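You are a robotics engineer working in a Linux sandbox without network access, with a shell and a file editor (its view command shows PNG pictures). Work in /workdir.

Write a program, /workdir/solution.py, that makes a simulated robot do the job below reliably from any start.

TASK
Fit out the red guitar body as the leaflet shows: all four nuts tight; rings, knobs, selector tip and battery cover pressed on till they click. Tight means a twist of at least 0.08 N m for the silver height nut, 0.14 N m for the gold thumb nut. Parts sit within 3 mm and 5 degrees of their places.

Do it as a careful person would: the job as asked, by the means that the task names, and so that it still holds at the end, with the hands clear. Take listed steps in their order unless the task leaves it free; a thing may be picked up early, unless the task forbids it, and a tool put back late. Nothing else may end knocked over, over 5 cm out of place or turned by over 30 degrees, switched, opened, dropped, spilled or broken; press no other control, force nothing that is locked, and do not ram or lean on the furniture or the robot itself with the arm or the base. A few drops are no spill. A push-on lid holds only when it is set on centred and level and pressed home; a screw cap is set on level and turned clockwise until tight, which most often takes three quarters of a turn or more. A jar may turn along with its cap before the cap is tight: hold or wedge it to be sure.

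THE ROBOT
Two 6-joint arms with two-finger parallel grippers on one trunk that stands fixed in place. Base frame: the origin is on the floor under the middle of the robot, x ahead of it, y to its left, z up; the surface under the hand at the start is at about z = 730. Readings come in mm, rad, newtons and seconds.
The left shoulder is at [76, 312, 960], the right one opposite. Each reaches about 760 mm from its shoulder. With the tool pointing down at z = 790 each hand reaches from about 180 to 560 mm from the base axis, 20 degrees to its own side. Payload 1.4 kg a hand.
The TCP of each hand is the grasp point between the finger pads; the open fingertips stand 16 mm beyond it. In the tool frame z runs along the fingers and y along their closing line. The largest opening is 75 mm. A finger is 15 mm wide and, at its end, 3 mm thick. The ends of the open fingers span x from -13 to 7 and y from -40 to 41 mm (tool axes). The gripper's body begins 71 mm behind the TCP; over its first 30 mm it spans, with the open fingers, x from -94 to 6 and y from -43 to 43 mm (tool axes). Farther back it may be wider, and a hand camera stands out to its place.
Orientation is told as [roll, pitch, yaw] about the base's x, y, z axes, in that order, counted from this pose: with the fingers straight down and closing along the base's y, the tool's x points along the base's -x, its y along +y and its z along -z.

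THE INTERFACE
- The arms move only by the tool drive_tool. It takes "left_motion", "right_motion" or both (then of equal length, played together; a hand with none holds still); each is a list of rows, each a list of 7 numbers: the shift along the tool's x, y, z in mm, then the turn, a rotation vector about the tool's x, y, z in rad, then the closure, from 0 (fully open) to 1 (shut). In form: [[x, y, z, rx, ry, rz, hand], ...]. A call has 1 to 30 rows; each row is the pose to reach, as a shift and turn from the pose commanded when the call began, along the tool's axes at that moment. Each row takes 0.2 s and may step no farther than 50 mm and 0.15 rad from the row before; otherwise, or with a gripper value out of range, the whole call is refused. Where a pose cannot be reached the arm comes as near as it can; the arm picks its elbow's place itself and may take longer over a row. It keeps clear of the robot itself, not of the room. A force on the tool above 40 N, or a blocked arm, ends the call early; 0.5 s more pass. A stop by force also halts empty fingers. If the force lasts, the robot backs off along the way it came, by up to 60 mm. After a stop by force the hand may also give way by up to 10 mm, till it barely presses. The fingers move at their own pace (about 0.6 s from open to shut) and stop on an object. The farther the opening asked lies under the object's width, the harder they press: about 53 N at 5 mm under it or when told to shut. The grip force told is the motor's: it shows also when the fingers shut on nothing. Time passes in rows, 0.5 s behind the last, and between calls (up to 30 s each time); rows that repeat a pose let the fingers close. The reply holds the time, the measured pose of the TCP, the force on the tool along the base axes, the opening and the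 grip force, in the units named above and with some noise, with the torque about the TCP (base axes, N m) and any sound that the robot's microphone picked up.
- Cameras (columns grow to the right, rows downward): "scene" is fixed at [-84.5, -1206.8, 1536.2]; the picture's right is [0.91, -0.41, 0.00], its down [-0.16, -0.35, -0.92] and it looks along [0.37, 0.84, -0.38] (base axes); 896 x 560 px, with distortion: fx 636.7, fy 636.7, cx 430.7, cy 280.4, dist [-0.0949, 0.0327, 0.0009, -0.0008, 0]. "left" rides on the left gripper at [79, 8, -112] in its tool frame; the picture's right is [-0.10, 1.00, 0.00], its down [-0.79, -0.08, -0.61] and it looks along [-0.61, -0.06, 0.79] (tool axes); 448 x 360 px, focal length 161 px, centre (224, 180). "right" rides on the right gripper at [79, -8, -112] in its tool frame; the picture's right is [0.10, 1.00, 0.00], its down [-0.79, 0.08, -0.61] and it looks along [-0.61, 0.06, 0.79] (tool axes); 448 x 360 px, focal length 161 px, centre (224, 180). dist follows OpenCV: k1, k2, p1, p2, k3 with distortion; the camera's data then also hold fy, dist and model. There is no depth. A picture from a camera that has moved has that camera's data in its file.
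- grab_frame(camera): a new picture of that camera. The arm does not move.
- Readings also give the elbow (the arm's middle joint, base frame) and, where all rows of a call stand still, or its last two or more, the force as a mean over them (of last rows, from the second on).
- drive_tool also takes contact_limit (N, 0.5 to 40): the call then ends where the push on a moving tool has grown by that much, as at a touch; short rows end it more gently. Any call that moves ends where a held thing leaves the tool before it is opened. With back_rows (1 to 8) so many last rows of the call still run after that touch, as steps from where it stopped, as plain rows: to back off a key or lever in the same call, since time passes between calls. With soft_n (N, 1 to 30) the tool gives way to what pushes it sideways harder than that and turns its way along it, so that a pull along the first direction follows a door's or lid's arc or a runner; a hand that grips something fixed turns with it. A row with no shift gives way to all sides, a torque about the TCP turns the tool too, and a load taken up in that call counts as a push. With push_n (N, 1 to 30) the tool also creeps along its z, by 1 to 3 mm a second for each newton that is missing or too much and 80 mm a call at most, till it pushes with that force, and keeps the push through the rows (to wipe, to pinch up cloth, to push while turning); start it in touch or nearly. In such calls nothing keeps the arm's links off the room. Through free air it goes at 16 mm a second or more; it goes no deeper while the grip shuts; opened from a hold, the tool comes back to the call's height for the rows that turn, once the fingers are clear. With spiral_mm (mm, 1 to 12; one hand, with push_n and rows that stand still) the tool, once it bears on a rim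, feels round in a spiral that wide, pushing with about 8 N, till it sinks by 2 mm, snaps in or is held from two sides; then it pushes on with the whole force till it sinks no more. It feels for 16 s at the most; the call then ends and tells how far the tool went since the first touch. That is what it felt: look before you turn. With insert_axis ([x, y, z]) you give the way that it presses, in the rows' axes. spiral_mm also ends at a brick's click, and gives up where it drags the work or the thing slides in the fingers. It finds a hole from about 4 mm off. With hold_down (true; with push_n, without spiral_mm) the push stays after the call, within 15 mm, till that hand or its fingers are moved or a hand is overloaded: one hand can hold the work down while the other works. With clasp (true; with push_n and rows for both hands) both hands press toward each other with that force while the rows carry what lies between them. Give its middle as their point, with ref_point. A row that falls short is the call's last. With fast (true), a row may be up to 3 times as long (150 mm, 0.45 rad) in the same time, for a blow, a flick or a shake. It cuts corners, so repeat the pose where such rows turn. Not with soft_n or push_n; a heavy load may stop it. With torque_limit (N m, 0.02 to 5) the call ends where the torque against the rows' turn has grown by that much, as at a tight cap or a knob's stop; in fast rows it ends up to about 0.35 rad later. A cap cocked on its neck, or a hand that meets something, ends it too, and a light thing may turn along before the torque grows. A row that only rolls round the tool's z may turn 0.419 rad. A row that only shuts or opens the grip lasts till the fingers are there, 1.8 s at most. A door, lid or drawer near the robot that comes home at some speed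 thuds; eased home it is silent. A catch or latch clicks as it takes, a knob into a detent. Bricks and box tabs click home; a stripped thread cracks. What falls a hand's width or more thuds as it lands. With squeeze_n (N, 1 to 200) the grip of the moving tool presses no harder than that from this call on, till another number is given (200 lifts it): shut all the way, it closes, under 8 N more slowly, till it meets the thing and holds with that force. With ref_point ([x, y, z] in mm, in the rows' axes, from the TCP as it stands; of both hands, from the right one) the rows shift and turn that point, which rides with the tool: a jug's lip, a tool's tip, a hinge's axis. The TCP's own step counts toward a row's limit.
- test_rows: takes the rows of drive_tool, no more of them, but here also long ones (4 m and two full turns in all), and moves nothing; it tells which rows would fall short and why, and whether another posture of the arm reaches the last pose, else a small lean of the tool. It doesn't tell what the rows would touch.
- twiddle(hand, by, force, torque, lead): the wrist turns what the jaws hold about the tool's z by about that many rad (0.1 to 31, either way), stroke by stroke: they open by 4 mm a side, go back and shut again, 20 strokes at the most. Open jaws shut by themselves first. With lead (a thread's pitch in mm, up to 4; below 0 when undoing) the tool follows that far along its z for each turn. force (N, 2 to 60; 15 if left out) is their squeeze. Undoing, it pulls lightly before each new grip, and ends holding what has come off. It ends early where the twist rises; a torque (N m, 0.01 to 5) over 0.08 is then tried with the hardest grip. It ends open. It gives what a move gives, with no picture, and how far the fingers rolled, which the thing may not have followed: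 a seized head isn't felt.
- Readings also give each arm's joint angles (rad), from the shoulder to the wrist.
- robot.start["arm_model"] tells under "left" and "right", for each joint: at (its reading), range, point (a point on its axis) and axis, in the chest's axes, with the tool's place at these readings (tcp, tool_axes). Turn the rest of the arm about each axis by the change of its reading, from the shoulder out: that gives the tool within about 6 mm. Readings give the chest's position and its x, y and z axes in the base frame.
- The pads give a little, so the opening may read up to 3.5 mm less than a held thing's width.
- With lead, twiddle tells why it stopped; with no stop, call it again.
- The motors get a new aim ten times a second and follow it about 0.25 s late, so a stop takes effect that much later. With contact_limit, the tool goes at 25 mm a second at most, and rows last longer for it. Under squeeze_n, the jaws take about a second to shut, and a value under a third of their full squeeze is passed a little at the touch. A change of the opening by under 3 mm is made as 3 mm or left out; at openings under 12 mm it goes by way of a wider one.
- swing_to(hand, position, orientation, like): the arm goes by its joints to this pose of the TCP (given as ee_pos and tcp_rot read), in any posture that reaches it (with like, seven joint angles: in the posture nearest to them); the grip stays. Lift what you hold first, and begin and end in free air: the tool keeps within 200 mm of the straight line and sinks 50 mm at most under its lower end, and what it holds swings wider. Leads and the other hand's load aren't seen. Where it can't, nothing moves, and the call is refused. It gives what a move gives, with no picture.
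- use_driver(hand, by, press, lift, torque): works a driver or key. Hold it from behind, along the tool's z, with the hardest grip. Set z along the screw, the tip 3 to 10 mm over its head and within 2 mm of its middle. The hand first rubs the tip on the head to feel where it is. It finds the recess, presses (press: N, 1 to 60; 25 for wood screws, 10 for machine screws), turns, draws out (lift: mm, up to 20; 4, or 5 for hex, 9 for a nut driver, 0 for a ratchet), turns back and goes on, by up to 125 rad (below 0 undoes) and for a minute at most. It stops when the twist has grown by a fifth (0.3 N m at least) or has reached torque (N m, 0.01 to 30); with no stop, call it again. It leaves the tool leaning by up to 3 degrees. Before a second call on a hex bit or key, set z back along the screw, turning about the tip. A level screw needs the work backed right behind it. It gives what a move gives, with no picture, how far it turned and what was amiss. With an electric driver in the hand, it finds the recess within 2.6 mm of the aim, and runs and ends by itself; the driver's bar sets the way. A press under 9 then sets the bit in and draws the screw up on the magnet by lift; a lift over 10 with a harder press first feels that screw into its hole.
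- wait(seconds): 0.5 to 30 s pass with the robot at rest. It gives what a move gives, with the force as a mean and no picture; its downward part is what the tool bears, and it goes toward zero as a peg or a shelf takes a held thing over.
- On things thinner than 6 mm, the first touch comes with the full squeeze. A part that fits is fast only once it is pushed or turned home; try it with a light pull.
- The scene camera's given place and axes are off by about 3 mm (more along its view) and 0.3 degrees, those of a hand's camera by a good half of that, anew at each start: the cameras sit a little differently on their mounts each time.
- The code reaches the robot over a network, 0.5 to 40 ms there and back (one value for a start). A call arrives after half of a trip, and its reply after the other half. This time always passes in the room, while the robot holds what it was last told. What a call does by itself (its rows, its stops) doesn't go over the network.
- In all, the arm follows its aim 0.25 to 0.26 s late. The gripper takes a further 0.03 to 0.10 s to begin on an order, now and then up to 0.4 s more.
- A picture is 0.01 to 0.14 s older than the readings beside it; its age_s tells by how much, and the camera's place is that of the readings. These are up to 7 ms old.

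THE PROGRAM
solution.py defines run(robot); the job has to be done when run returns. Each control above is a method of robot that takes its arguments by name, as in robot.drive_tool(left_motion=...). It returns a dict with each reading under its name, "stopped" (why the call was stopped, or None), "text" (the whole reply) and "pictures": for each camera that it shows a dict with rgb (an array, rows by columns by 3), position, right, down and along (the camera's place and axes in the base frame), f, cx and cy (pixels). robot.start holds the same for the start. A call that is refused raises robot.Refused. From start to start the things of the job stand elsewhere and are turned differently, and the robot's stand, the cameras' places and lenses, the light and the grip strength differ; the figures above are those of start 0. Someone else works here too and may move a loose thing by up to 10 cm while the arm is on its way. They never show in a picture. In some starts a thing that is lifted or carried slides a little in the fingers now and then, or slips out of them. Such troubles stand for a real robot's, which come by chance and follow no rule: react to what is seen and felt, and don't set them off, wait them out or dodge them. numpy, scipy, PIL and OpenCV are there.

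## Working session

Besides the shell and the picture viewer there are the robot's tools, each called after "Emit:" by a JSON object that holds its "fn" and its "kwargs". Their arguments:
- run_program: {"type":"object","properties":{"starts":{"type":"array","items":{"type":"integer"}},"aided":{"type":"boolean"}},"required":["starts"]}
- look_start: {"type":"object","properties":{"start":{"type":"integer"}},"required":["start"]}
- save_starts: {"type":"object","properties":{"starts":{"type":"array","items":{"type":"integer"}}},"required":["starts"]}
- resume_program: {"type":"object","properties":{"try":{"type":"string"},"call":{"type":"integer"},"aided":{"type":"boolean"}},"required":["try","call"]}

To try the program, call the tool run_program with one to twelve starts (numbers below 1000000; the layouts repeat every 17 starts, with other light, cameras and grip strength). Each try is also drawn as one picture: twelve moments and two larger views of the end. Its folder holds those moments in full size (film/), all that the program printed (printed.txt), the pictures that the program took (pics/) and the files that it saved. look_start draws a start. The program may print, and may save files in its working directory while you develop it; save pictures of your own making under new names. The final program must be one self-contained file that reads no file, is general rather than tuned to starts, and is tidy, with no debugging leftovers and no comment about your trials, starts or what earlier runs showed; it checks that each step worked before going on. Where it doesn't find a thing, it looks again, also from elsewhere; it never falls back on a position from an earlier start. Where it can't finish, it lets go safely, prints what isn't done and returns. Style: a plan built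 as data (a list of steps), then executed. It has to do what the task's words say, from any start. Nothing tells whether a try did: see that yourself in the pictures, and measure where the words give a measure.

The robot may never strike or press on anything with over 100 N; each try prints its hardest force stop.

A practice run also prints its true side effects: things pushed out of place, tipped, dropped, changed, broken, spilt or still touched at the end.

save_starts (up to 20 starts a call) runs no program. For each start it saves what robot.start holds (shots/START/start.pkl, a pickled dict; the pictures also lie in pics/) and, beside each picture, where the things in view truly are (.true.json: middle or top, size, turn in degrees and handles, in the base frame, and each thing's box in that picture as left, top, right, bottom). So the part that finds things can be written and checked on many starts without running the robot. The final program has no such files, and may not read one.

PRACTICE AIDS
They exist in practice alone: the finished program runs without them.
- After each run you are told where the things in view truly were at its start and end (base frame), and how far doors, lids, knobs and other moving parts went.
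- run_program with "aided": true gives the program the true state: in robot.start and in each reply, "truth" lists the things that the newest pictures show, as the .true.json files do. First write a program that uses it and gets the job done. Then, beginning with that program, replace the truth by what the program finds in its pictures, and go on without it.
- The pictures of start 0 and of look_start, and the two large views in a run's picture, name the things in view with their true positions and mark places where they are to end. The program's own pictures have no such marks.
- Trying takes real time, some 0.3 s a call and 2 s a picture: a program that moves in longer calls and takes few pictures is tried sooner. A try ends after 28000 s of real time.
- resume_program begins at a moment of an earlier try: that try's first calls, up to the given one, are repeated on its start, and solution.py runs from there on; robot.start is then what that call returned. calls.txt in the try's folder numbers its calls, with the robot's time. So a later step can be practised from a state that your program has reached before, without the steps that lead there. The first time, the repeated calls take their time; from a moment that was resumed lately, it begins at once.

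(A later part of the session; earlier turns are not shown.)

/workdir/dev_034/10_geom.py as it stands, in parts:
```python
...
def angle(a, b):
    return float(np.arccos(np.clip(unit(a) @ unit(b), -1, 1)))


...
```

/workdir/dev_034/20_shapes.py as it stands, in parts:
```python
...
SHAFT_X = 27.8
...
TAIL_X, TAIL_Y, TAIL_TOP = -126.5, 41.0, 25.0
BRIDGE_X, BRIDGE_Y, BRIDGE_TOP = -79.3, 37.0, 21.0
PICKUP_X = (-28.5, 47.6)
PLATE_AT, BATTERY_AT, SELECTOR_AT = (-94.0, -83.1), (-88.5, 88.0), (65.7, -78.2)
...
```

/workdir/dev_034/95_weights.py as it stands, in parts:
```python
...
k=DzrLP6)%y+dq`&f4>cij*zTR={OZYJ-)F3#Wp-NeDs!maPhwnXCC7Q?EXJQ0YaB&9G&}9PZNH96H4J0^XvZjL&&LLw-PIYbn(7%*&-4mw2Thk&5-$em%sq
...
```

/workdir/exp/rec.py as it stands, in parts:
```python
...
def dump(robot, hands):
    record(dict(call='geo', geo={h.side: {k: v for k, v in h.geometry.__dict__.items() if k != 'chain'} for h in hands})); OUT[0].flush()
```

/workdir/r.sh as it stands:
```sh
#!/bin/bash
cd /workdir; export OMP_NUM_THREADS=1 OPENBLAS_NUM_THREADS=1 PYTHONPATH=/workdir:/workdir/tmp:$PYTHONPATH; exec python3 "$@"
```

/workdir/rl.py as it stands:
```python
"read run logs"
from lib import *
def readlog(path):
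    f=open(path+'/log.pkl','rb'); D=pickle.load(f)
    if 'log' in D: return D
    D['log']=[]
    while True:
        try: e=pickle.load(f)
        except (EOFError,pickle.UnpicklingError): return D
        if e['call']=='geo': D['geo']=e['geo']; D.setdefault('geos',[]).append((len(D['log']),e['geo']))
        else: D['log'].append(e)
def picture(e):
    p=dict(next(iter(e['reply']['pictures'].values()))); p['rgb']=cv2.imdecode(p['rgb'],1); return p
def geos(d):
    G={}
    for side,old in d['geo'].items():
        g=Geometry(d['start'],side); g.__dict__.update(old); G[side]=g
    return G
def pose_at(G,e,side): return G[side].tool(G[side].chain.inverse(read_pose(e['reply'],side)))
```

```bash
cd /workdir && cat > tmp/end.py <<'EOF'
"end.py RUN..: last seen true poses against the seats, in a frame fitted to the nuts"
from rl import *
import glob,re
SEAT={'silver height nut':([(BRIDGE_X,BRIDGE_Y),(BRIDGE_X,-BRIDGE_Y)],784),'gold thumb nut':([(TAIL_X,TAIL_Y),(TAIL_X,-TAIL_Y)],800),'gold tailpiece':([(TAIL_X,0)],787),'silver guitar bridge':([(BRIDGE_X,0)],793),
 'silver guitar pickup':([(PICKUP_X[0],0)],777),'black guitar pickup':([(PICKUP_X[1],0)],777),'cream pickup ring':([(x,0) for x in PICKUP_X],782),'blue preamp battery':([BATTERY_AT],764),'pickup selector':([SELECTOR_AT],783),'silver control plate':([PLATE_AT],780),'black battery cover':([BATTERY_AT],783),
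 'orange selector tip':([SELECTOR_AT],801),'black control knob':([(PLATE_AT[0]+s*SHAFT_X,PLATE_AT[1]) for s in(1,-1)],793)}
ALL={}
for run in sys.argv[1:]:
  for f in sorted(glob.glob('runs/%s_start*'%run)):
    d=readlog('/workdir/'+f); frames=[e['reply']['truth'] for e in d['log'] if e['call']=='grab_frame' and e['reply'].get('truth')]
    last={}
    ref=[t for ts in frames[::-1] for t in ts if t['name']=='gold tailpiece'][0]['centre']
    base=lambda p: np.array([ref[0]+p[1],ref[1]-(p[0]-TAIL_X)])
    for ts in frames:
        for t in ts:
            if t['name'] in SEAT:
                for i,p in enumerate(SEAT[t['name']][0]):
                    if np.linalg.norm(base(p)-t['centre'][:2])<15: last[t['name'],i]=t
    keys=[k for k in last if k[0] in('silver height nut','gold thumb nut','pickup selector')]
    A=np.array([SEAT[n][0][i] for n,i in keys],float); B=np.array([last[k]['centre'][:2] for k in keys],float)
    a,b=(A-A.mean(0))@[1,1j],(B-B.mean(0))@[1,1j]; r=(b*a.conj()).sum(); r/=abs(r)
    out=[]
    for n,(ps,z) in SEAT.items():
        for i,p in enumerate(ps):
            t=last.get((n,i))
            if t is None: out.append('MISSING '+n); continue
            o=((t['centre'][:2]-B.mean(0))@[1,1j])/r+A.mean(0)@[1,1j]-np.array(p)@[1,1j]
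            yaw=(t['yaw']-np.degrees(np.angle(r))+90)%180-90
            if abs(t['centre'][2]-z)<3: ALL.setdefault(n,[]).append((o.real,o.imag,yaw,f[5:8]+f[-4:]))
            if abs(t['centre'][2]-z)>0.6 or (t.get('tilt') or 0)>1 or abs(o)>2.3: out.append('%s %+.1f %+.1f z%+.0f T%s'%(n,o.real,o.imag,t['centre'][2]-z,t.get('tilt')))
    print(f[5:],'rot %.1f'%(np.degrees(np.angle(r))+90),' | '.join(out))
for n,v in ALL.items():
    a=np.array([x[:3] for x in v]); print('%-22s n%d mean %s sd %s min %s max %s'%(n,len(v),*(np.round(g(a,axis=0),1) for g in(np.mean,np.std,np.min,np.max))))
pickle.dump(ALL,open('tmp/end.pkl','wb'))
EOF
./r.sh tmp/end.py 031 032 034 2>&1 | cut -c1-220 | tail -52; cat tmp/sec.sh; grep -n "^[a-z]" runs/034_start185/say.txt | cut -c1-80
```

```text
031_start137 rot 1.2 MISSING black battery cover | black control knob -0.2 -0.0 z+24 T1
031_start138 rot 0.1 silver height nut -0.3 -0.0 z+0 T180 | black control knob -3.5 +1.1 z+25 T1
031_start139 rot -1.0 black control knob -0.9 +1.3 z+22 T0
031_start140 rot 0.2 MISSING silver guitar bridge | MISSING silver control plate | orange selector tip -0.9 +0.7 z+23 T0 | MISSING black control knob | MISSING black control knob
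031_start143 rot -1.1 black control knob +4.3 +2.4 z+23 T1
031_start144 rot -1.1 MISSING silver height nut | MISSING gold thumb nut | silver guitar bridge -1.4 +1.0 z+2 T3 | black control knob -1.9 -0.7 z+21 T1 | black control knob -2.3 -0.8 z+0 T0
031_start145 rot -0.8 black control knob -2.7 +1.1 z+25 T1
031_start146 rot -1.4 black control knob +3.1 -1.8 z+20 T2
031_start149 rot -0.1 black control knob +3.7 +1.3 z+25 T1
031_start150 rot -0.5 silver height nut -0.1 +0.3 z+0 T180 | black control knob -1.2 +0.5 z+26 T2
031_start151 rot -0.4 black control knob -1.5 +0.5 z+25 T1
031_start152 rot 0.1 MISSING black battery cover | black control knob +3.3 -1.0 z+24 T1
032_start153 rot -1.0 black control knob -1.9 +5.3 z+29 T0
032_start156 rot -0.6 MISSING silver control plate | MISSING black battery cover | orange selector tip +0.1 +1.9 z+24 T0 | MISSING black control knob | MISSING black control knob
032_start157 rot 1.3 MISSING silver guitar bridge | MISSING black battery cover | black control knob +0.7 -0.0 z+24 T1
032_start158 rot 0.2 black control knob -3.4 +1.3 z+23 T0
032_start159 rot -0.7 MISSING black battery cover | black control knob +0.4 +0.4 z+23 T1
032_start160 rot -1.3 black control knob +1.7 +0.3 z+24 T1
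032_start161 rot -1.2 black control knob +2.4 +1.4 z+23 T1
032_start162 rot -0.5 cream pickup ring -0.2 +0.3 z+1 T0 | MISSING black battery cover | black control knob +1.8 +0.6 z+25 T0
032_start164 rot 0.2 black control knob -2.2 +4.3 z+24 T1
032_start165 rot -1.0 black control knob +2.1 +1.4 z+25 T1
032_start166 rot -0.4 MISSING orange selector tip | black control knob +1.9 -0.9 z+22 T0
032_start174 rot -1.6 MISSING silver guitar bridge | black control knob +2.4 +1.3 z+24 T0
034_start170 rot -2.3 silver control plate +2.6 -0.5 z+0 T0 | black control knob +2.8 -0.4 z+0 T0 | black control knob +2.3 +0.3 z+24 T1
034_start171 rot 0.4 MISSING black battery cover | black control knob -1.1 +3.3 z+22 T1
034_start172 rot 0.1 silver height nut -0.3 -0.0 z+0 T180 | black control knob +0.1 -0.8 z+24 T0
034_start173 rot -0.7 MISSING black battery cover | black control knob +0.6 +1.5 z+22 T1
034_start175 rot -0.1 black control knob +0.3 -0.8 z+22 T1
034_start176 rot -0.8 black control knob -1.7 -0.9 z+23 T2 | black control knob +1.9 +1.4 z+24 T2
034_start180 rot 0.4 silver control plate +2.5 -1.0 z+0 T0 | black control knob +2.7 -0.2 z+0 T0 | black control knob +5.3 -0.8 z+19 T1
034_start182 rot -0.6 silver control plate +2.3 -1.2 z+0 T0 | black control knob +2.5 -0.9 z+0 T0 | black control knob +1.1 -2.5 z+22 T1
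034_start183 rot -0.9 MISSING black battery cover | black control knob +0.3 -0.2 z+22 T0
034_start184 rot -0.7 silver height nut -0.0 +0.2 z+0 T180 | silver control plate +2.2 -0.8 z+0 T0 | MISSING black battery cover | black control knob +2.4 -0.5 z+0 T0 | black control knob +3.0 -1.1 z+21 T1
034_start185 rot -0.8 MISSING black battery cover | black control knob +2.4 -0.1 z+20 T0
034_start186 rot -0.6 MISSING black battery cover | black control knob +1.7 -3.1 z+23 T0
silver height nut      n71 mean [-0.2  0.1  8.7] sd [ 0.3  0.2 54.9] min [ -0.8  -0.2 -88.7] max [ 0.5  0.4 89.1]
gold thumb nut         n71 mean [ 0.   0.1 -2.2] sd [ 0.3  0.2 48.2] min [ -0.6  -0.3 -85.2] max [ 0.7  0.5 84.4]
gold tailpiece         n36 mean [-0.4 -0.2 -0.3] sd [0.4 0.6 0.5] min [-1.1 -1.2 -1.4] max [0.6 1.2 0.8]
silver guitar bridge   n33 mean [-0.7 -0.   0.4] sd [0.4 0.6 0.5] min [-1.4 -0.9 -0.4] max [0.4 1.2 1.8]
silver guitar pickup   n36 mean [-0.4 -0.1  0. ] sd [0.5 0.5 0.5] min [-1.2 -0.9 -1.1] max [0.7 0.8 1. ]
black guitar pickup    n36 mean [-0.2  0.   0.2] sd [0.6 0.6 0.5] min [-1.6 -1.5 -0.5] max [1.  1.4 1. ]
cream pickup ring      n72 mean [-0.1  0.3  0.1] sd [0.4 0.4 0.6] min [-0.8 -0.5 -1.6] max [0.7 1.5 1.1]
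blue preamp battery    n36 mean [-0.6 -0.7 -0. ] sd [0.8 0.5 0.6] min [-1.9 -1.3 -1.2] max [1.1 0.7 0.9]
pickup selector        n36 mean [  0.4  -0.3 -14.5] sd [ 0.5  0.2 51.7] min [ -0.6  -0.7 -89.1] max [ 1.3  0.1 86.6]
silver control plate   n34 mean [ 0.7 -0.4 -0.3] sd [1.3 0.5 0.8] min [-2.1 -1.2 -1.6] max [2.6 1.2 2.1]
orange selector tip    n33 mean [ 0.4 -0.3  0.2] sd [ 0.5  0.2 66.7] min [ -0.6  -0.7 -89.9] max [ 1.3  0.1 87.7]
black control knob     n33 mean [ 0.7 -0.5  4.4] sd [ 1.4  0.5 49.3] min [ -2.3  -0.9 -88.9] max [ 2.8  1.1 81.6]
black battery cover    n24 mean [-0.2 -0.  -0.1] sd [0.5 0.2 0.6] min [-1.  -0.3 -1.2] max [0.8 0.6 1. ]
#!/bin/bash
# sec.sh RUN from to [width]
awk "/^$2/{f=1} /^$3/{if(f&&n)exit} f{n++;print}" /workdir/runs/$1/say.txt | sed 's/stopped in //; s/(\(left\|right\) hand): the //; s/ by the amount//; s/; the commanded pose is now the measured one//; s/  */ /g; s/\[ /[/g' | cut -c1-${4:-150}
1:body [512.5  -5.8] known 17 []
2:height nut t 135 call 89 real 133 cpu 18
89:height nut t 628 call 306 real 445 cpu 26
165:tailpiece t 1105 call 495 real 792 cpu 70
179:bridge t 1167 call 524 real 830 cpu 76
193:thumb nut t 1263 call 564 real 872 cpu 82
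298:thumb nut t 1856 call 832 real 1191 cpu 95
381:silver pickup t 2317 call 1032 real 1483 cpu 104
394:black pickup t 2391 call 1064 real 1527 cpu 110
416:ring t 2538 call 1123 real 1648 cpu 126
441:ring t 2655 call 1175 real 1753 cpu 141
469:battery t 2776 call 1229 real 1865 cpu 155
491:selector t 2941 call 1289 real 2075 cpu 190
504:control plate t 2999 call 1316 real 2124 cpu 196
517:battery cover t 3089 call 1350 real 2208 cpu 209
635:selector tip t 3710 call 1617 real 2684 cpu 224
662:knob t 3839 call 1675 real 2761 cpu 237
679:knob t 3887 call 1700 real 2790 cpu 242
696:end t 3962 call 1734 real 2833 cpu 246
```

```bash
cd /workdir && cat dev/25_kinds.py
```

```text
# ---------------------------------------------------------------- the parts and the ways to hold them

FULL_OPENING = 75.0
ROUND = 24  # so many turns about its axis stand for all those of a round part
PAD = np.array([[7, 16], [-7, 16], [-22, -10], [7, -10]], float)  # a finger's inner face (x, z)
OVER = frame(R=rot(np.pi * Y))  # turns a part upside down
LEANS = 48  # steps of the fingers' direction about the closing line
SIGHTS = unit(np.array([rot(2.4 * i * Z) @ [np.sqrt(1 - z * z), 0, z] for i, z in enumerate(np.linspace(-1, 1, 200))]))


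def hand_points():
    """Points on the hand, how each moves with the opening and with the camera's side, and which are the fingertips'."""
    finger = [(x, y, 16, 1) for x in (-7.5, -2.5, 2.5, 7) for y in (0, 2.5)]
    finger += [(x, y, z, 1) for back, outer, z in ((-10.5, 3.4, 11), (-13.5, 4, 6), (-17, 4.6, 0), (-22, 5.2, -7))
               for x in (back, 7) for y in (0, outer)]
    finger += [(x, y, z, 0) for back, outer, z in ((-36, 10, -21), (-50, 15, -35), (-92, 20, -50), (-92, 25, -64))
               for x, y in ((back, 0), (back, outer / 2), (back / 2, outer * 0.7), (8, 0), (8, outer))]
    finger += [(8, y, z, 0) for outer, z in ((7.5, -14), (12.5, -28), (17.5, -42)) for y in (0, outer)]
    points = [(x, side * y, z, side / 2, 0, tip) for x, y, z, tip in finger for side in (-1, 1)]
    body = [(x, -66) for x in (-94, -70, -45, -20, 8)] + [(-94, -101), (8, -101)]
    points += [(x, y, z, 0, 0, 0) for x, z in body for y in np.linspace(-44, 44, 6)]
    rim = [(x, -66) for x in (-82, -57, -32, -11, -2)] + [(8, -78), (8, -90)]
    points += [(x, y, z, 0, 0, 0) for x, z in rim for y in (-44, 44)]
    points += [(8, y, -66, 0, 0, 0) for y in (-35, -18, 18, 35)]
    camera = ((58, -108), (72, -98), (88, -104), (100, -120))
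    points += [(x, y, z, 0, 1, 0) for x, z in camera for y in (-15, 0, 15)]
    points += [(-44 + x, y, z, 0, 0, 0) for z in (-150, -230) for x, y in circle(36, n=6)]
    points = np.array(points, float)
    return points[:, :3], points[:, 3:4] * Y, points[:, 4:5] * Y, points[:, 5].astype(int)


HAND, HAND_OPENS, HAND_CAMERA, HAND_TIP = hand_points()


def hand_at(width, camera_y=0.0):
    return HAND + HAND_CAMERA * camera_y + HAND_OPENS * np.asarray(width, float)[..., None, None]


@dataclass(eq=False)
class Pinch:
    """Two opposite sides of a part: the middle between them, the closing line, the width,
    and half of the line along which the pads should touch."""
    centre: tuple
    axis: np.ndarray
    width: float
    line: np.ndarray
    cost: float = 0.0
    final: bool = True  # whether the part can be fitted in this hold


@dataclass(eq=False)
class Kind:
    name: str
    shape: Shape
    pinches: list
    turns: int = 2  # how many turns about its z leave it the same
    two_sided: bool = False  # the same upside down
    topple: float = 0.0  # the slant (rad) from which it is sure to fall upright
    lies: tuple = (Z,)  # which of its axes may point up where it is found
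    rests: tuple = (Z,)  # and which when it is set down
    count: int = 1
    gold: float = None  # the height over which it is gold, if its colour tells how it lies
    gilt: tuple = (0, 1)  # the least and the most of its surface that may look golden
    plain: bool = False  # it has a top that no picture shows

    def __post_init__(self):
        self.corners = self.shape.corners()
        self.skin, self.facing = self.shape.skin(300)
        self.area = np.maximum(self.facing @ unit(np.ones(3)), 0).sum()
        self.round = self.turns == ROUND
        self.radius = np.linalg.norm(self.corners[:, :2], axis=1).max()
        self.levers = np.linalg.norm(cross(self.corners[:, None], np.eye(3)), axis=2).max(0)
        self.girth = self.corners[:, :2].max(0).min()
        self.bottom, self.top = self.corners[:, 2].min(), self.corners[:, 2].max()
        alike = [rot(2 * np.pi * i / self.turns * Z) for i in range(self.turns)]
        self.alike = np.array([frame(R=R) for R in alike + [R @ OVER[:3, :3] for R in alike if self.two_sided]])
        spins = np.linspace(0, 2 * np.pi / ROUND, 4, endpoint=False) if self.round else [0]
        self.placings = np.vstack([frame(R=rot(spin * Z)) @ self.alike for spin in spins])

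    def edge_sights(self):
        """For each way to look at the part, which of its edge samples it does not hide itself."""
        e = self.shape.edges
        return np.array([~self.shape.blocks(e[:, :3] + 0.7 * (e[:, 6:9] + e[:, 9:12]), 170 * way) for way in SIGHTS])

    def edge_length(self):
        return np.mean([self.shape.seen_from(170 * way)[:, 13].sum() for way in SIGHTS[::10]])

    def nearest(self, pose, other):
        """Of the poses that leave the part lying as it does, the one nearest to the other."""
        best = min(pose @ self.alike, key=lambda T: apart(T, other))
        return frame(pose[:3, 3], turn_onto(other[:3, 2], best[:3, 2]) @ other[:3, :3]) if self.round else best

    def pad_spots(self, pinch, R):
        """Where on the pads a pinch may lie, the best place for each height, with the length that they touch."""
        spots = np.array([[x, 0, z] for x in np.arange(-8, 14.0) for z in np.arange(0, 25.0)])
        across = cross(pinch.axis, unit(pinch.line))
        touch = np.linspace(-1, 1, 15)[:, None] * pinch.line + np.array([-2, 0, 2])[:, None, None] * across
        edges = np.roll(PAD, -1, 0) - PAD
        inward = unit(np.c_[-edges[:, 1], edges[:, 0]])
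        on_pad = (touch @ R + spots[:, None, None])[..., ::2] @ inward.T - (PAD * inward).sum(1)
        lengths = np.clip(on_pad.min(-1) + 0.5, 0, 1).mean(-1) * 2 * np.linalg.norm(pinch.line)
        held = np.minimum(0.7 * lengths.min(1) + 0.3 * lengths.mean(1), 12) - 0.03 * np.abs(spots[:, 0] - 1)
        best = set()
        for up in self.lies:
            reversible = self.two_sided or self.round and not up[2]
            if abs(up @ pinch.axis) < 0.5 and abs(up @ R[:, 2]) > 0.3 and (reversible or up @ R[:, 2] < 0):
                levels = (spots @ (up @ R) / max(1, self.top / 5)).round()
                best |= {np.where(levels == level, held, 0).argmax() for level in np.unique(levels[held > 2.5])}
        return [(spots[i], held[i]) for i in sorted(best)]

    def grasps(self):
        """The tool's poses in the part's frame, and for each its pinch, its lean and its cost."""
        poses, rows = [], []
        for (i, pinch), lean in itertools.product(enumerate(self.pinches), range(LEANS)):
            along = rot(2 * np.pi * lean / LEANS * pinch.axis) @ (-Z if abs(pinch.axis[2]) < 0.5 else X)
            R = np.c_[cross(pinch.axis, along), pinch.axis, along]
            for spot, held in self.pad_spots(pinch, R):
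                T = frame(pinch.centre - R @ spot, R)
                if self.shape.gap(apply(T, hand_at(pinch.width + 2) + np.arange(-3, 3)[:, None, None] * Z)).min() > 0:
                    poses.append(T)
                    rows.append((i, lean, pinch.cost + 8 / held, pinch.width, pinch.final))
        pinch, lean, cost, width, final = np.array(rows).T
        return SimpleNamespace(poses=np.array(poses), pinch=pinch.astype(int), lean=lean.astype(int),
                               cost=cost, width=width, final=final > 0)

    def toppled(self):
        """For each slant, and each grasp of the part held so aslant, the like grasp of the upright part."""
        g, steps, found = self.grasps, round(self.topple * LEANS / (2 * np.pi)), {}
        for step, j in itertools.product(range(-steps, steps + 1), range(len(g.cost))):
            R = rot(2 * np.pi * step / LEANS * g.poses[j, :3, 1])
            place = resting(self, R, self.bottom * Z) @ g.poses[j, :, 3]
            like = (g.pinch == g.pinch[j]) & (g.lean == (g.lean[j] + step) % LEANS)
            far = np.where(like, np.abs(g.poses[:, 2, 3] - place[2]), np.inf)
            found.setdefault(step, []).append(far.argmin() if like.any() else j)
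        return found


def resting(kind, R, spot):
    """The pose in which a part that is turned so stands on a spot."""
    return frame(spot - (kind.corners @ R.T)[:, 2].min() * Z, R)


def either_way(*pinches):
    """These pinches, with the hand one way round and the other."""
    return [replace(pinch, axis=side * pinch.axis) for pinch in pinches for side in (-1, 1)]


def wall_pinches(centre, axis, width, reach):
    return either_way(*[Pinch(centre * axis + s * cross(Z, axis), axis, width, 4 * Z, 1, final=False) for s in (-reach, 0, reach)])


SIDES = (Z, X, -X)
PICKUP_PINCHES = [Pinch((0, 0, 3), X, 38, 10 * Z), Pinch((0, 0, 0), Y, 70, 12 * Z, 3),
                  Pinch((0, 0, 0), Z, 26, 12 * X, 1, final=False)]
TAILPIECE = Kind("tailpiece", bar_shape(18, 102, 6.5, 41, 3.8),
                 [Pinch((0, y, 0), X, 18, 6.5 * Z, abs(y) / 15, final=abs(y) < 30) for y in (0, -22, 22, -44, 44)]
                 + [Pinch((0, 0, 0), Z, 13, 9 * X, 1, final=False)], lies=SIDES + (-Z,), rests=SIDES)
HEIGHT_NUT = Kind("height nut", nut_shape(9.9, 4, 2.7),
                  [Pinch((0, 0, 0), Y, 20, 4 * Z), Pinch((0, 0, 0), Z, 8, 8 * X, 1, final=False)],
                  ROUND, True, 0.55, lies=(Z, X), rests=(Z, X), count=2, gilt=(0, 0.35))
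BRIDGE = Kind("bridge", bar_shape(14, 92, 5, 37, 3.3),
              [Pinch((0, y, 0), X, 14, 5 * Z, abs(y) / 15, final=abs(y) < 30) for y in (0, -20, 20, -40, 40)]
              + [Pinch((0, 0, 0), Z, 10, 7 * X, 1, final=False)], lies=SIDES + (-Z,), rests=SIDES)
THUMB_NUT = Kind("thumb nut", nut_shape(10.4, 6, 3.3),
                 [Pinch((0, 0, 0), Y, 21, 6 * Z), Pinch((0, 0, 0), Z, 12, 8 * X, 1, final=False)],
                 ROUND, topple=0.55, lies=(Z, X, -Z), rests=(Z, X), count=2, gold=-np.inf, gilt=(0.2, 1), plain=True)
SILVER_PICKUP, BLACK_PICKUP = (Kind(colour + " pickup", pickup_shape(), PICKUP_PINCHES, topple=0.4,
                                    lies=SIDES + (-Z,), rests=SIDES) for colour in ("silver", "black"))
RING = Kind("ring", ring_shape(),
            [Pinch((0, 0, 0), X, 52, 4 * Z), *wall_pinches(41, Y, 10, 9), *wall_pinches(22.9, X, 6.2, 24)], count=2)
BATTERY = Kind("battery", battery_shape(),
               either_way(Pinch((0, 0, 0), Y, 26, 8.5 * Z), Pinch((0, 0, 0), X, 48, 8.5 * Z, 1),
                          Pinch((0, 0, 0), Z, 17, 12 * Y, 1, final=False)),
               1, topple=0.4, lies=(Z, Y, -Y, -Z), rests=(Z, Y, -Y))
SELECTOR = Kind("selector", selector_shape(),
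                [Pinch((0, 0, 0.4), Y, 15, 4.1 * Z), Pinch((0, 0, 12), Y, 3.6, 7 * Z, 2.5),
                 Pinch((0, 0, -4.4), Y, 32, 4 * Z, 3, final=False)], ROUND, lies=(Z, np.array([0.897, 0, 0.442])))
PLATE = Kind("control plate", plate_shape(),
             either_way(*[Pinch((x, 0, -0.3), Y, 30, 8 * X, abs(x) / 15, final=not x) for x in (0, -SHAFT_X, SHAFT_X)],
                        *[Pinch((x, 0, 9), rot(turn * Z) @ X, 5.4, 5 * Z, 2, final=False)
                          for x in (-SHAFT_X, SHAFT_X) for turn in np.arange(4) * np.pi / 4]),
             1, lies=(Z, np.array([0, 0.933, 0.359]), np.array([0, -0.933, 0.359])), topple=0.3)
COVER = Kind("battery cover", cover_shape(),
             [Pinch((0, 0, 4), Y, 11.2, 5 * Z), Pinch((0, 0, 4), X, 33, 5 * Z, 0.5)], topple=0.4)
TIP = Kind("selector tip", tip_shape(), [Pinch((0, 0, -1.5), Y, 12, 7.5 * Z)], ROUND, topple=0.27,
           lies=(Z, X), rests=(Z, X))
KNOB = Kind("knob", knob_shape(), [Pinch((0, 0, -1), Y, 21, 7 * Z), Pinch((0, 0, 0), Z, 17, 8 * X, 1, final=False)],
            ROUND, topple=0.4, lies=(Z, X, -Z), rests=(Z, X), count=2, gold=8.3)
KINDS = [TAILPIECE, HEIGHT_NUT, BRIDGE, THUMB_NUT, SILVER_PICKUP, BLACK_PICKUP, RING, BATTERY, SELECTOR, PLATE,
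         COVER, TIP, KNOB]


@dataclass(eq=False)
class Part:
    kind: Kind
    pose: np.ndarray
    seen_at: float = np.inf  # from how far its pose was found
    fitted: bool = False
    seat: np.ndarray = None  # where a fitted part would be without any play
    turned: float = 0.0  # how far a nut has been turned on its post
    twists: list = field(default_factory=list)  # what was read while it turned freely

    @property
    def place(self):
        return self.pose[:3, 3]

    @property
    def upright(self):
        return (abs(self.pose[2, 2]) if self.kind.two_sided else self.pose[2, 2]) > 0.9995
```

```bash
cd /workdir && sed -n 2,90p runs/034_start172/say.txt | sed 's/  */ /g; s/\[ /[/g' | cut -c1-140 | grep -v "load " | head -100
```

```text
height nut t 136 call 89 real 132 cpu 18
 seen [1.26] [0.81] [-263.7 -113. -32. ] T0 err [-0. 0.1 0. ] trueT 0
 plan 8.8 take 1.8 onward 5.4 stops 63
 seen [1.23, 0.99] [0.8, 0.72] [-263.6 -112.9 -32. ] T0 err [0. 0.2 0. ] trueT 0
 left tilt 30 final True opening 38 miss [0.3 0.3 -0.4]
 width 17.5 of 20.0
 fitting at tilt 31 lift 0.0
 dab 0 aim [0. 0.] top 14.5 landed [-0.5 -1.2 12.2] now [-0.2 -1. 4.2]
 sink left 0.8 z 25.5 F [4.1, -1.8, -0.7] w 17.3
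 inspect 0.54/0.55 found 29/29 like 0.86 off [-0.8 -0.9 -0.2 0. -0. 0. ] true [-79.6 36.9 11. ] yaw -132.0 T 0
 strokes left tilt 38 turn 90
 miss [-0.2 -1.6 -0.8] w 17.5 true [-79.6 36.9 11. ] yaw -131.0 T 0
 turned 0.22 twist 0.08 of 0.31 w 17.3 off [-1.9 -0.9 -0.5 0.1 0.4 0.7]
 turned 0.25 twist 0.07 of 0.31 w 17.3 off [-1.8 -0.6 -0.6 -0. 0.6 0.7]
 miss [0.5 -0.6 0.3] w 17.3 true [-78.6 36.9 11. ] yaw 141.0 T 0
 turned 0.47 twist 0.08 of 0.31 w 17.3 off [-0.3 0.1 0.7 0.2 0.2 0.2]
 turned 0.50 twist 0.09 of 0.31 w 17.3 off [-0.3 0.4 0.6 0.3 0.4 0.5]
 miss [-0.9 0.1 1.7] w 17.3 true [-78.6 36.9 11. ] yaw 52.0 T 0
 turned 0.72 twist 0.09 of 0.31 w 17.3 off [0.1 0.4 1.7 0.5 0.1 0.4]
 turned 0.75 twist 0.08 of 0.31 w 17.3 off [0.2 0.5 1.6 0.3 0.2 0.5]
 miss [-0.5 -0.3 1.1] w 17.3 true [-78.6 36.9 10. ] yaw -38.0 T 0
 turned 0.97 twist 0.11 of 0.31 w 17.3 off [-0.7 1.6 1.4 0.2 -0.1 0.6]
 turned 1.00 twist 0.08 of 0.31 w 17.3 off [-0.2 1.4 1.2 -0.1 0.1 0.1]
 miss [-0.7 -0.6 -2.1] w 17.3 true [-79.6 36.9 10. ] yaw -128.0 T 0
 turned 1.22 twist 0.10 of 0.31 w 17.3 off [-0.8 0.5 -1.3 -0.2 0.5 0.7]
 turned 1.25 twist 0.09 of 0.31 w 17.3 off [-0.9 1. -1.4 0.1 0.5 0.5]
 miss [-1.1 0.5 1. ] w 17.3 true [-79.6 36.9 10. ] yaw 142.0 T 0
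 turned 1.47 twist 0.15 of 0.31 w 17.3 off [-0.3 1.2 1.1 0.2 0. 0.5]
 turned 1.50 twist 0.11 of 0.31 w 17.3 off [-0. 1.5 1. 0.2 0.3 0.6]
 miss [0.7 0.1 -0.8] w 17.3 true [-79.6 36.9 10. ] yaw 52.0 T 0
 turned 1.72 twist 0.07 of 0.31 w 17.3 off [-0.4 0.9 -0.5 0.2 0.2 0.8]
 turned 1.75 twist 0.10 of 0.31 w 17.3 off [-0.6 1. -0.5 0.2 0.4 0.4]
 miss [-0.3 -1.1 -0.9] w 17.3 true [-79.6 36.9 10. ] yaw -37.0 T 0
 turned 1.97 twist 0.08 of 0.31 w 17.3 off [-0.9 0.6 -0.4 -0.1 0.4 0.8]
 turned 2.00 twist 0.06 of 0.31 w 17.3 off [-0.8 0.6 -0.5 -0.1 0.5 0.3]
 miss [-1.2 -0.1 -0.1] w 17.3 true [-79.6 36.9 9. ] yaw -127.0 T 0
 turned 2.22 twist 0.14 of 0.31 w 17.3 off [-1. 1. 0.2 0.2 0.1 0.6]
 turned 2.25 twist 0.10 of 0.31 w 17.3 off [-0.4 0.9 0.2 0.4 0.2 0.6]
 miss [0. -0.2 0.4] w 17.3 true [-79.6 36.9 9. ] yaw 142.0 T 0
 turned 2.47 twist 0.11 of 0.31 w 17.3 off [-0.9 1.1 0.8 0.3 0.2 0.5]
 turned 2.50 twist 0.06 of 0.31 w 17.3 off [-0.5 1.1 0.9 0.4 0.3 0.5]
 miss [0.5 -0.3 1.3] w 17.3 true [-79.6 36.9 9. ] yaw 53.0 T 0
 turned 2.72 twist 0.09 of 0.31 w 17.3 off [-1.5 0.9 1.3 0.1 0.4 0.5]
 turned 2.75 twist 0.08 of 0.31 w 17.3 off [-0.7 1. 1.4 0.2 0.4 0.7]
 miss [0.4 0.3 1.4] w 17.3 true [-79.6 36.9 9. ] yaw -37.0 T 0
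 turned 2.97 twist 0.08 of 0.31 w 17.3 off [-0.2 1.3 1.9 0.5 -0. 0.8]
 turned 3.00 twist 0.11 of 0.31 w 17.3 off [0.1 1.3 1.9 0.2 0.4 0.7]
 miss [0.4 -0.3 0.2] w 17.3 true [-79.6 36.9 9. ] yaw -128.0 T 0
 turned 3.22 twist 0.09 of 0.31 w 17.3 off [-0.7 0.5 0.4 0. 0.2 0.5]
 turned 3.25 twist 0.09 of 0.31 w 17.3 off [-0.4 0.8 0.4 0.1 0.3 0.5]
 miss [-0.9 -0.5 1.3] w 17.3 true [-79.6 36.9 8. ] yaw 143.0 T 0
 turned 3.47 twist 0.12 of 0.30 w 17.3 off [-0.5 0.7 1.5 0.2 0. 0.8]
 turned 3.50 twist 0.08 of 0.30 w 17.3 off [-0.4 0.9 1.4 0.2 0.1 0.5]
 miss [-0.1 -1.6 1.5] w 17.3 true [-79.6 36.9 8. ] yaw 53.0 T 0
 turned 3.72 twist 0.09 of 0.29 w 17.3 off [-1.6 -0.5 1.7 -0.1 0.3 0.8]
 turned 3.75 twist 0.07 of 0.29 w 17.3 off [-1.4 -0.3 1.6 -0.1 0.4 0.8]
 miss [0.1 -1.4 -1.3] w 17.5 true [-79.6 36.9 8. ] yaw -37.0 T 0
 turned 3.97 twist 0.13 of 0.29 w 17.3 off [-1.5 0.3 -0.9 0.1 0.3 0.4]
 turned 4.00 twist 0.05 of 0.29 w 17.3 off [-1.9 0.9 -1.1 0.1 0.4 0.2]
 miss [-1. -1.9 -0.1] w 17.3 true [-79.6 36.9 8. ] yaw -127.0 T 0
 turned 4.22 twist 0.11 of 0.29 w 17.3 off [-2.1 0.1 0. 0.1 0.2 0.7]
 turned 4.25 twist 0.07 of 0.29 w 17.3 off [-1.6 0.1 0.1 0.2 0.4 0.8]
 miss [-0. -1.6 -1.6] w 17.3 true [-79.6 36.9 8. ] yaw 143.0 T 0
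 turned 4.47 twist 0.11 of 0.28 w 17.3 off [-2.3 -0.8 -1.4 -0.4 0.7 0.7]
 turned 4.50 twist 0.11 of 0.28 w 17.3 off [-2.4 -0.6 -1.1 -0. 0.7 0.8]
 miss [-0.6 -2.1 0.6] w 17.3 true [-80.6 35.9 7. ] yaw 53.0 T 0
 turned 4.72 twist 0.08 of 0.28 w 17.3 off [-1.7 -0.5 0.7 -0.3 0.5 0.7]
 turned 4.75 twist 0.07 of 0.28 w 17.3 off [-1.6 0.3 0.5 0. 0.4 0.8]
 miss [1. -0.2 2.6] w 17.3 true [-79.6 36.9 7. ] yaw -37.0 T 0
 turned 4.97 twist 0.07 of 0.28 w 17.3 off [-1. -0. 2.8 -0. 0.4 0.6]
 turned 5.00 twist 0.10 of 0.28 w 17.3 off [-0.9 0.2 2.6 0.1 0.3 0.3]
 miss [-0.6 -0.6 2.4] w 17.3 true [-79.6 36.9 7. ] yaw -127.0 T 0
 turned 5.22 twist 0.12 of 0.27 w 17.3 off [-0.5 0.7 2.4 0. 0.3 0.7]
 turned 5.25 twist 0.10 of 0.27 w 17.3 off [-0.1 0.8 2.5 0.1 0.2 0.5]
 miss [-1.1 -1.5 0.6] w 17.3 true [-80.6 35.9 7. ] yaw 143.0 T 0
 turned 5.47 twist 0.06 of 0.27 w 17.3 off [-1.3 -0.1 0.9 -0. 0.4 0.8]
 turned 5.50 twist 0.11 of 0.27 w 17.3 off [-0.8 0.2 1. 0.2 0.5 0.7]
 miss [0.4 -0.2 0.2] w 17.3 true [-80.6 35.9 7. ] yaw 53.0 T 0
 turned 5.72 twist 0.07 of 0.27 w 17.3 off [-0.5 0.8 0.4 0.1 0.3 0.6]
 turned 5.75 twist 0.10 of 0.27 w 17.3 off [-0.4 0.9 0.5 0.2 0.3 0.7]
 miss [0. -0.2 -0.6] w 17.3 true [-79.6 36.9 6. ] yaw -38.0 T 0
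 turned 5.84 twist 0.11 of 0.27 w 17.3 off [-0.8 -1.3 -1.3 0.2 0. 0.5]
 turned 5.87 twist 0.11 of 0.27 w 17.3 off [-1.1 -1.3 -1.4 -0.4 0.4 0.3]
 turned 5.90 twist 0.08 of 0.27 w 17.3 off [-1.1 -0.7 -0.4 -0.1 0.4 0.4]
 turned 5.94 twist 0.11 of 0.27 w 17.3 off [-1.3 -0.3 -0.5 -0.3 0.5 0.5]
 turned 5.97 twist 0.18 of 0.27 w 17.3 off [-1.5 -0.2 -0.4 -0.2 0.6 0.9]
```

```bash
cd /workdir && for s in 172 184; do grep "T 180" runs/034_start$s/say.txt | sed 's/  */ /g; s/\[ /[/g' | cut -c1-140 | awk 'NR%3==1' | head -12; grep -A12 "T 180" runs/034_start$s/say.txt | tail -14 | sed 's/  */ /g; s/\[ /[/g' | cut -c1-120; done
```

```text
 seen [1.47] [0.92] [-390.3 -207.7 -44. ] T0 err [-0.7 -0.6 0. ] trueT 180
 inspect 0.62/0.63 found 30/30 like 0.73 off [-0.4 0.9 -0.1 -0. -0. 0. ] true [-79.7 -37.1 11. ] yaw -97.0 T 180
 miss [-0.7 -0.1 1.3] w 18.5 true [-79.7 -37.1 10. ] yaw -10.0 T 180
 miss [0.6 -1.3 -1. ] w 17.3 true [-80.7 -37.1 9. ] yaw -67.0 T 180
 miss [-1.2 1. 2.3] w 17.3 true [-80.7 -38.1 8. ] yaw -113.0 T 180
 miss [0.1 -0. 1.6] w 17.3 true [-79.7 -37.1 8. ] yaw -158.0 T 180
 miss [-0.8 1.1 0.7] w 17.3 true [-79.7 -38.1 7. ] yaw 157.0 T 180
 turned 5.97 twist 0.54 of 0.26 w 17.3 off [0.1 1.1 0.9 -0.4 0.4 2.2]
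 miss [-1.8 -0.1 -0. ] w 18.7 true [-79.7 -37.1 6. ] yaw -97.0 T 180
 turned 6.00 twist 0.29 of 0.26 w 18.7 off [-1.5 -0.3 -0.2 0.5 -0.1 1.3]
tailpiece t 1128 call 512 real 777 cpu 64
 seen [1.15] [0.8] [-228.5 -30.2 -29.5] T0 err [0.1 -0.1 0.5] trueT 0
 plan 5.4 take 1.6 onward 3.6 stops 0
 seen [1.12, 0.93] [0.79, 0.76] [-228.5 -29.7 -29.5] T0 err [0.2 0.4 0.5] trueT 0
 left tilt 23 final True opening 36 miss [0.6 -0.5 1.4]
 width 17.3 of 18.0
 load 0.73 found 73/78 value 0.68 gain 0.01 moved 0.5 err [0.5 0.7 -0.8] trueT 1
 fitting at tilt 23 lift 0.0
 load 0.64 found 65/64 value 0.54 gain 0.00 moved 0.5 err [0.7 0.7 -0.4] trueT 1
 load 0.63 found 64/64 value 0.50 gain -0.00 moved 0.1 err [1. 0.8 -0.4] trueT 1
 dab 0 aim [0. 0.] top 22.5 landed [-0.7 -0.3 19.6] now [-0.9 0.2 8.8]
 load 0.59 found 26/26 value -0.04 gain 0.37 moved 5.3 err [-0.6 0.3 -0. ] trueT 180
 load 0.62 found 29/37 value 0.34 gain 0.08 moved 0.7 err [0.9 -0.9 -0.6] trueT 180
 miss [0.6 -0.4 -0.8] w 18.7 true [-80.7 -37.1 10. ] yaw 13.0 T 180
 miss [0.7 -0.8 0.9] w 18.7 true [-80.7 -37.1 9. ] yaw -167.0 T 180
 miss [-0.8 -0.8 -0.7] w 18.7 true [-80.7 -37.1 8. ] yaw 11.0 T 180
 miss [0.8 0.7 0.1] w 18.5 true [-80.7 -37.1 7. ] yaw -170.0 T 180
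 turned 5.97 twist 0.27 of 0.25 w 18.5 off [0.5 -0.4 -0.3 0. 0.1 1.4]
 miss [-0.4 1.7 0.5] w 18.5 true [-80.7 -37.1 6. ] yaw -159.0 T 180
 turned 6.00 twist 0.16 of 0.25 w 18.4 off [-0.5 0.8 0.9 0.1 -0.1 0.8]
 turned 6.03 twist 0.18 of 0.25 w 17.5 off [0.5 0.8 0.7 -0.1 -0.3 0.7]
 turned 6.06 twist 0.70 of 0.25 w 18.0 off [0.8 -0. 1. -0.4 -0.8 3.9]
tailpiece t 1027 call 446 real 778 cpu 104
 seen [1.28] [0.85] [-204.4 -20.8 -29.5] T0 err [0.2 0.3 0.5] trueT 0
 plan 3.6 take 1.4 onward 2.1 stops 0
 seen [1.23, 0.88] [0.84, 0.76] [-204.1 -20.6 -29.5] T0 err [0.5 0.5 0.5] trueT 0
 left tilt 8 final True opening 36 miss [-0.4 1.5 0.5]
 width 17.3 of 18.0
 load 0.70 found 76/77 value 0.77 gain -0.00 moved 0.5 err [1. 0.1 -0.3] trueT 0
 fitting at tilt 8 lift 0.0
 load 0.64 found 73/81 value 0.65 gain 0.01 moved 1.2 err [1.2 -0.7 0.1] trueT 0
```

```bash
cd /workdir && sed -n 517,635p runs/034_start185/say.txt | sed 's/  */ /g; s/\[ /[/g' | grep -v "eased\|press 14\|press 20" | cut -c1-130 | head -90
```

```text
battery cover t 3089 call 1350 real 2208 cpu 209
 seen [1.75] [0.79] [422.9 53.2 -29.3] T12 
 plan 21.7 take 2.6 onward 9.6 stops 48
 seen [1.79, 1.32] [0.82, 0.68] [423.2 53.6 -30.7] T13 
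 right tilt 19 final False opening 29 miss [-0.3 1. 1.1]
 width 10.7 of 11.2
 load 0.67 found 84/82 value 0.96 gain -0.02 moved 1.4 
 put at [180. -108. -36.] tilt 24 slant 0 lift 0.0 miss [-0.2 0.6 2.1]
 seen [1.67] [0.87] [180.9 -108.8 -27. ] T0 
 plan 15.5 take 1.5 onward 9.6 stops 48
 seen [1.66] [0.75] [179.7 -108.8 -27. ] T0 
 plan 13.5 take 3.5 onward 9.6 stops 48
 seen [1.64, 1.2] [0.75, 0.64] [179.4 -108.9 -27. ] T0 
 left tilt 30 final True opening 51 miss [-1.3 -0.9 -1.2]
 width 30.7 of 33.0
 load 0.53 found 75/75 value 0.72 gain 0.81 moved 8.9 
 fitting at tilt 32 lift 0.0
 load 0.58 found 83/83 value 0.52 gain 0.00 moved 0.9 
 load 0.58 found 83/82 value 0.53 gain -0.00 moved 0.2 
 dab 0 aim [0. 0.] top 4.0 landed [0.9 1.4 5.8] now [1.7 4.2 5.8]
 press 26 z 24.5 F [-4.6, 1.4, 22.2] w 30.7 strain [0.1 17.8 9.5 12.5 -3.7 0.5]
 load 0.52 found 75/82 value 0.44 gain 0.07 moved 1.6 
 dab 1 aim [0. -0.2] top 5.8 landed [0.2 -1.6 8. ] now [0.8 -0.3 5.3]
 press 26 z 23.1 F [1.5, -1.2, 23.3] w 30.7 strain [0.1 17.8 9.6 12.5 -3.3 0.3]
 load 0.48 found 68/82 value 0.46 gain 0.10 moved 1.3 
 dab 2 aim [-0.2 0. ] top 5.8 landed [1.6 0.7 6. ] now [1.7 0.5 5.6]
 press 26 z 23.3 F [0.3, -1.0, 22.6] w 30.7 strain [0.1 18. 9.7 12.5 -2.6 0.1]
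 load 0.52 found 74/79 value 0.50 gain 0.03 moved 0.9 
 dab 3 aim [-0.2 0. ] top 5.8 landed [0.7 0.3 5.4] now [1.1 0.7 5.2]
 press 26 z 23.1 F [-4.2, 1.3, 23.2] w 30.7 strain [0.1 18. 9.7 12.5 -2.6 0.1]
 load 0.51 found 72/88 value 0.40 gain 0.13 moved 1.0 
 dab 4 aim [-0.8 0. ] top 5.8 landed [-0.1 -0.3 5.8] now [0.7 2.4 5.2]
 press 26 z 23.2 F [-1.7, 2.2, 22.8] w 30.7 strain [0.1 18.2 9.8 12.5 -2.3 0.1]
 load 0.52 found 74/77 value 0.61 gain 0.01 moved 0.8 
 dab 5 aim [-0.8 1. ] top 5.8 landed [0.1 3.9 5.6] now [0.6 4. 5.6]
 press 26 z 22.7 F [-5.4, 1.5, 24.4] w 30.7 strain [0.1 18.2 9.8 12.5 -2.2 0.1]
 load 0.49 found 69/74 value 0.44 gain 0.15 moved 4.5 
 dab 6 aim [0. 0.] top 5.8 landed [-0.8 -1.4 4.6] now [-0.5 -1.3 4.4]
 press 26 stopped stops so far: 1 | stopped in row 6 (left hand): the arm was blocked; the commanded pose is now the measured one
 load 0.48 found 67/81 value 0.44 gain 0.05 moved 2.9 
 dab 7 aim [0. 0.] top 5.8 landed [0.7 -0.7 5.4] now [0.9 -0.4 5.4]
 press 26 stopped stops so far: 2 | stopped in row 6 (left hand): the arm was blocked; the commanded pose is now the measured one
 load 0.57 found 79/83 value 0.54 gain 0.02 moved 0.9 
 dab 8 aim [-0.2 0.5] top 5.8 landed [-0.1 0.9 8. ] now [-0.1 1.1 7.8]
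 press 26 z 25.3 F [2.3, -1.6, 24.2] w 30.7 strain [0.1 18. 9.7 12.5 -3.1 0.2]
 load 0.58 found 80/85 value 0.57 gain 0.05 moved 0.4 
 dab 9 aim [-0.5 -0.8] top 7.8 landed [-0.5 -0.6 5.6] now [0.2 -0.2 5.7]
 press 26 z 23.0 F [1.0, -0.7, 23.7] w 30.7 strain [0.1 18. 9.7 12.5 -3.1 0.3]
 load 0.48 found 67/86 value 0.51 gain 0.09 moved 1.3 
 dab 10 aim [0.2 1.5] top 7.8 landed [0.2 2.6 5.4] now [3.8 9.7 4.5]
 press 26 stopped stops so far: 3 | stopped in row 6 (left hand): the arm was blocked; the commanded pose is now the measured one
 load 0.55 found 76/78 value 0.56 gain -0.00 moved 1.1 
 dab 11 aim [-0.2 -2. ] top 7.8 landed [-1.4 -3.3 7.8] now [-1.2 -2.9 7.4]
 press 26 z 24.8 F [-2.6, 1.3, 23.0] w 30.7 strain [0.1 17.9 9.7 12.5 -2.8 0.2]
 load 0.54 found 76/80 value 0.52 gain 0.05 moved 0.3 
 dab 12 aim [0. -1.8] top 7.8 landed [-0.9 -2.1 7.5] now [-0.9 -1.8 7.5]
 press 26 z 24.5 F [3.9, -1.1, 24.6] w 30.7 strain [0.1 17.9 9.7 12.5 -3.1 0.3]
 load 0.55 found 77/83 value 0.52 gain 0.05 moved 0.7 
 dab 13 aim [0.5 0.8] top 7.8 landed [1.3 3.5 10.4] now [3. 5.7 5. ]
 press 26 z 22.0 F [0.4, -1.7, 23.8] w 30.7 strain [0.1 18.1 9.7 12.5 -3. 0.2]
 load 0.56 found 78/79 value 0.43 gain 0.01 moved 0.4 
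 dab 14 aim [0.5 0.8] top 7.8 landed [1. 0.5 5.4] now [1.2 0.6 5.5]
 press 26 z 22.9 F [-4.4, 1.6, 21.9] w 30.7 strain [0.1 18. 9.7 12.5 -2.8 0.2]
 load 0.54 found 75/84 value 0.52 gain 0.09 moved 0.5 
 dab 15 aim [-1. 0.5] top 7.8 landed [-0.6 2.5 17.2] now [-3.2 -3.5 7.4]
 press 26 z 24.7 F [-4.2, 0.9, 21.9] w 30.7 strain [0.1 17.9 9.7 12.5 -2.7 0.2]
 load 0.58 found 81/82 value 0.50 gain 0.01 moved 0.5 
 dab 16 aim [-1. 0.2] top 7.8 landed [-1.4 -1.8 4.9] now [-0.7 -2.5 4.4]
 heard: snap | stops so far: 3
 press 26 z 20.4 F [-3.1, 0.4, 21.4] w 30.7 strain [0.1 18. 9.7 12.5 -2.6 0.1]
selector tip t 3710 call 1617 real 2684 cpu 224
```

```bash
cd /workdir && cat tmp/ld.py | head -40; cat rl.py | head -50
```

```text
"ld.py RUN:call .. : picture with the old (red) and the new (green) hold"
from rl import *
ims=[]
for a in sys.argv[1:]:
    run,n=a.split(':'); n=int(n); d=readlog('/workdir/runs/'+run); pic=None
    for e in d['log']:
        if e['call']=='grab_frame': pic=e
        if e.get('tag')=='load' and pic['n']==n: break
    kind=next(k for k in KINDS if k.name==e['kind']); v=View(picture(pic),e['view'])
    side=pic['args']['camera']; G=geos(d)[side]; tool=e['view']@inv(G.mount); hold=inv(tool)@e['pose']
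    old=frame(hold[:3,3]-e['twist'][:3],rot(-e['twist'][3:])@hold[:3,:3])
    im=cv2.resize(v.rgb[...,::-1],None,fx=5,fy=5,interpolation=cv2.INTER_CUBIC); r=max(22,kind.radius*1.5)
    ims.append(cut(im,v,e['pose'][:3,3],r,5,330))
    ims.append(cut(draw(v,kind.shape,tool@old,im.copy(),5,(0,0,255)),v,e['pose'][:3,3],r,5,330))
    ims.append(cut(draw(v,kind.shape,e['pose'],im.copy(),5),v,e['pose'][:3,3],r,5,330))
    print(a,[ (t['name'],t['centre'],t.get('tilt')) for t in pic['reply']['truth'] if e['kind'].split()[-1] in t['name'] and t['centre'][2]>770])
montage(ims,3,'tmp/a.png')
"read run logs"
from lib import *
def readlog(path):
    f=open(path+'/log.pkl','rb'); D=pickle.load(f)
    if 'log' in D: return D
    D['log']=[]
    while True:
        try: e=pickle.load(f)
        except (EOFError,pickle.UnpicklingError): return D
        if e['call']=='geo': D['geo']=e['geo']; D.setdefault('geos',[]).append((len(D['log']),e['geo']))
        else: D['log'].append(e)
def picture(e):
    p=dict(next(iter(e['reply']['pictures'].values()))); p['rgb']=cv2.imdecode(p['rgb'],1); return p
def geos(d):
    G={}
    for side,old in d['geo'].items():
        g=Geometry(d['start'],side); g.__dict__.update(old); G[side]=g
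    return G
def pose_at(G,e,side): return G[side].tool(G[side].chain.inverse(read_pose(e['reply'],side)))
```

```bash
cd /workdir && cat > tmp/q.py <<'EOF'
from rl import *
d=readlog('/workdir/runs/034_start185'); n=0
for e in d['log']:
    if e['call']=='grab_frame': n=e['n']
    if e.get('tag')=='load' and e['kind']=='battery cover':
        p=e['pose']; print(n, p[:3,3], 'tilt %.1f'%np.degrees(angle(p[:3,2],Z)), p[:3,2]*57, 'tw',e['twist']*[1,1,1,57,57,57])
EOF
./r.sh tmp/q.py | cut -c1-150
```

```text
1366 [423.46  54.76   7.2 ] tilt 13.6 [13.37 -0.14 55.41] tw [-1.19 -0.01 -0.29  0.07  1.01 -0.17]
1397 [ 180.33 -110.26   19.48] tilt 1.5 [ 0.88  1.26 56.98] tw [-4.21 -1.49 -7.57 -0.18  1.86 -0.18]
1400 [-92.72  87.46  40.81] tilt 1.1 [-0.1  -1.06 56.99] tw [ 0.21  0.22  0.06  0.21 -1.08 -0.11]
1403 [-89.22  90.12  22.15] tilt 0.1 [ 0.04  0.1  57.  ] tw [ 0.1  -0.08 -0.07 -0.18  0.15  0.02]
1416 [-86.85  92.96  23.74] tilt 1.3 [ 0.22 -1.3  56.98] tw [-1.09 -0.22 -0.53  0.05 -1.36  0.14]
1430 [-87.15  86.98  23.51] tilt 1.2 [ 1.14 -0.37 56.99] tw [ 0.13 -0.18 -0.14 -0.48 -1.51  0.61]
1439 [-87.49  88.38  23.91] tilt 0.4 [-0.08 -0.34 57.  ] tw [-0.48  0.25 -0.04  0.3  -0.68 -0.6 ]
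1449 [-82.2   99.75  46.83] tilt 3.8 [-0.75 -3.72 56.87] tw [ 0.12 -0.05 -0.02 -0.21 -1.31 -0.08]
1463 [-87.48  89.59  15.91] tilt 0.7 [-0.05 -0.72 57.  ] tw [-0.45 -0.13 -0.38  0.08 -0.67 -0.22]
1476 [-88.73  92.17   8.7 ] tilt 4.3 [ 0.23  4.22 56.84] tw [ 1.21  0.65  1.22 -0.2   5.46  0.04]
1489 [-87.23  89.81  22.48] tilt 2.4 [-0.74 -2.23 56.95] tw [-0.79 -0.26 -1.04  0.75 -3.24 -0.54]
1502 [-86.89  88.07  25.01] tilt 1.1 [ 0.87  0.59 56.99] tw [-0.7  -0.19 -0.12 -0.36  0.05  0.66]
1512 [-90.28  89.25  24.17] tilt 1.3 [ 0.48  1.24 56.98] tw [ 0.06  0.13 -0.03  0.11  0.49 -0.1 ]
1525 [-87.45  87.82  26.27] tilt 0.5 [-0.17 -0.48 57.  ] tw [ 0.43  0.1   0.17 -0.05 -1.25 -0.98]
1539 [-85.66  93.21  16.49] tilt 0.7 [ 0.67  0.05 57.  ] tw [-0.49 -0.28 -0.15 -0.21  0.6   1.02]
1552 [-90.52  83.42  26.1 ] tilt 1.2 [ 0.25  1.12 56.99] tw [ 0.01  0.01 -0.16  0.28  0.16 -0.02]
1565 [-89.19  88.8   24.5 ] tilt 0.9 [ 0.36  0.81 56.99] tw [ 0.02  0.19  0.21 -0.13  0.85  0.16]
1579 [-84.39  99.23  30.86] tilt 1.4 [-0.22 -1.33 56.98] tw [-0.05 -0.06  0.   -0.07 -0.47  0.16]
1590 [-87.15  89.7   25.65] tilt 0.4 [ 0.22  0.3  57.  ] tw [ 0.07 -0.04 -0.13 -0.05 -0.45 -0.4 ]
1604 [-90.09  89.73  36.62] tilt 1.1 [ 0.4   1.   56.99] tw [ 0.03 -0.14 -0.12  0.21  0.39  0.44]
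```

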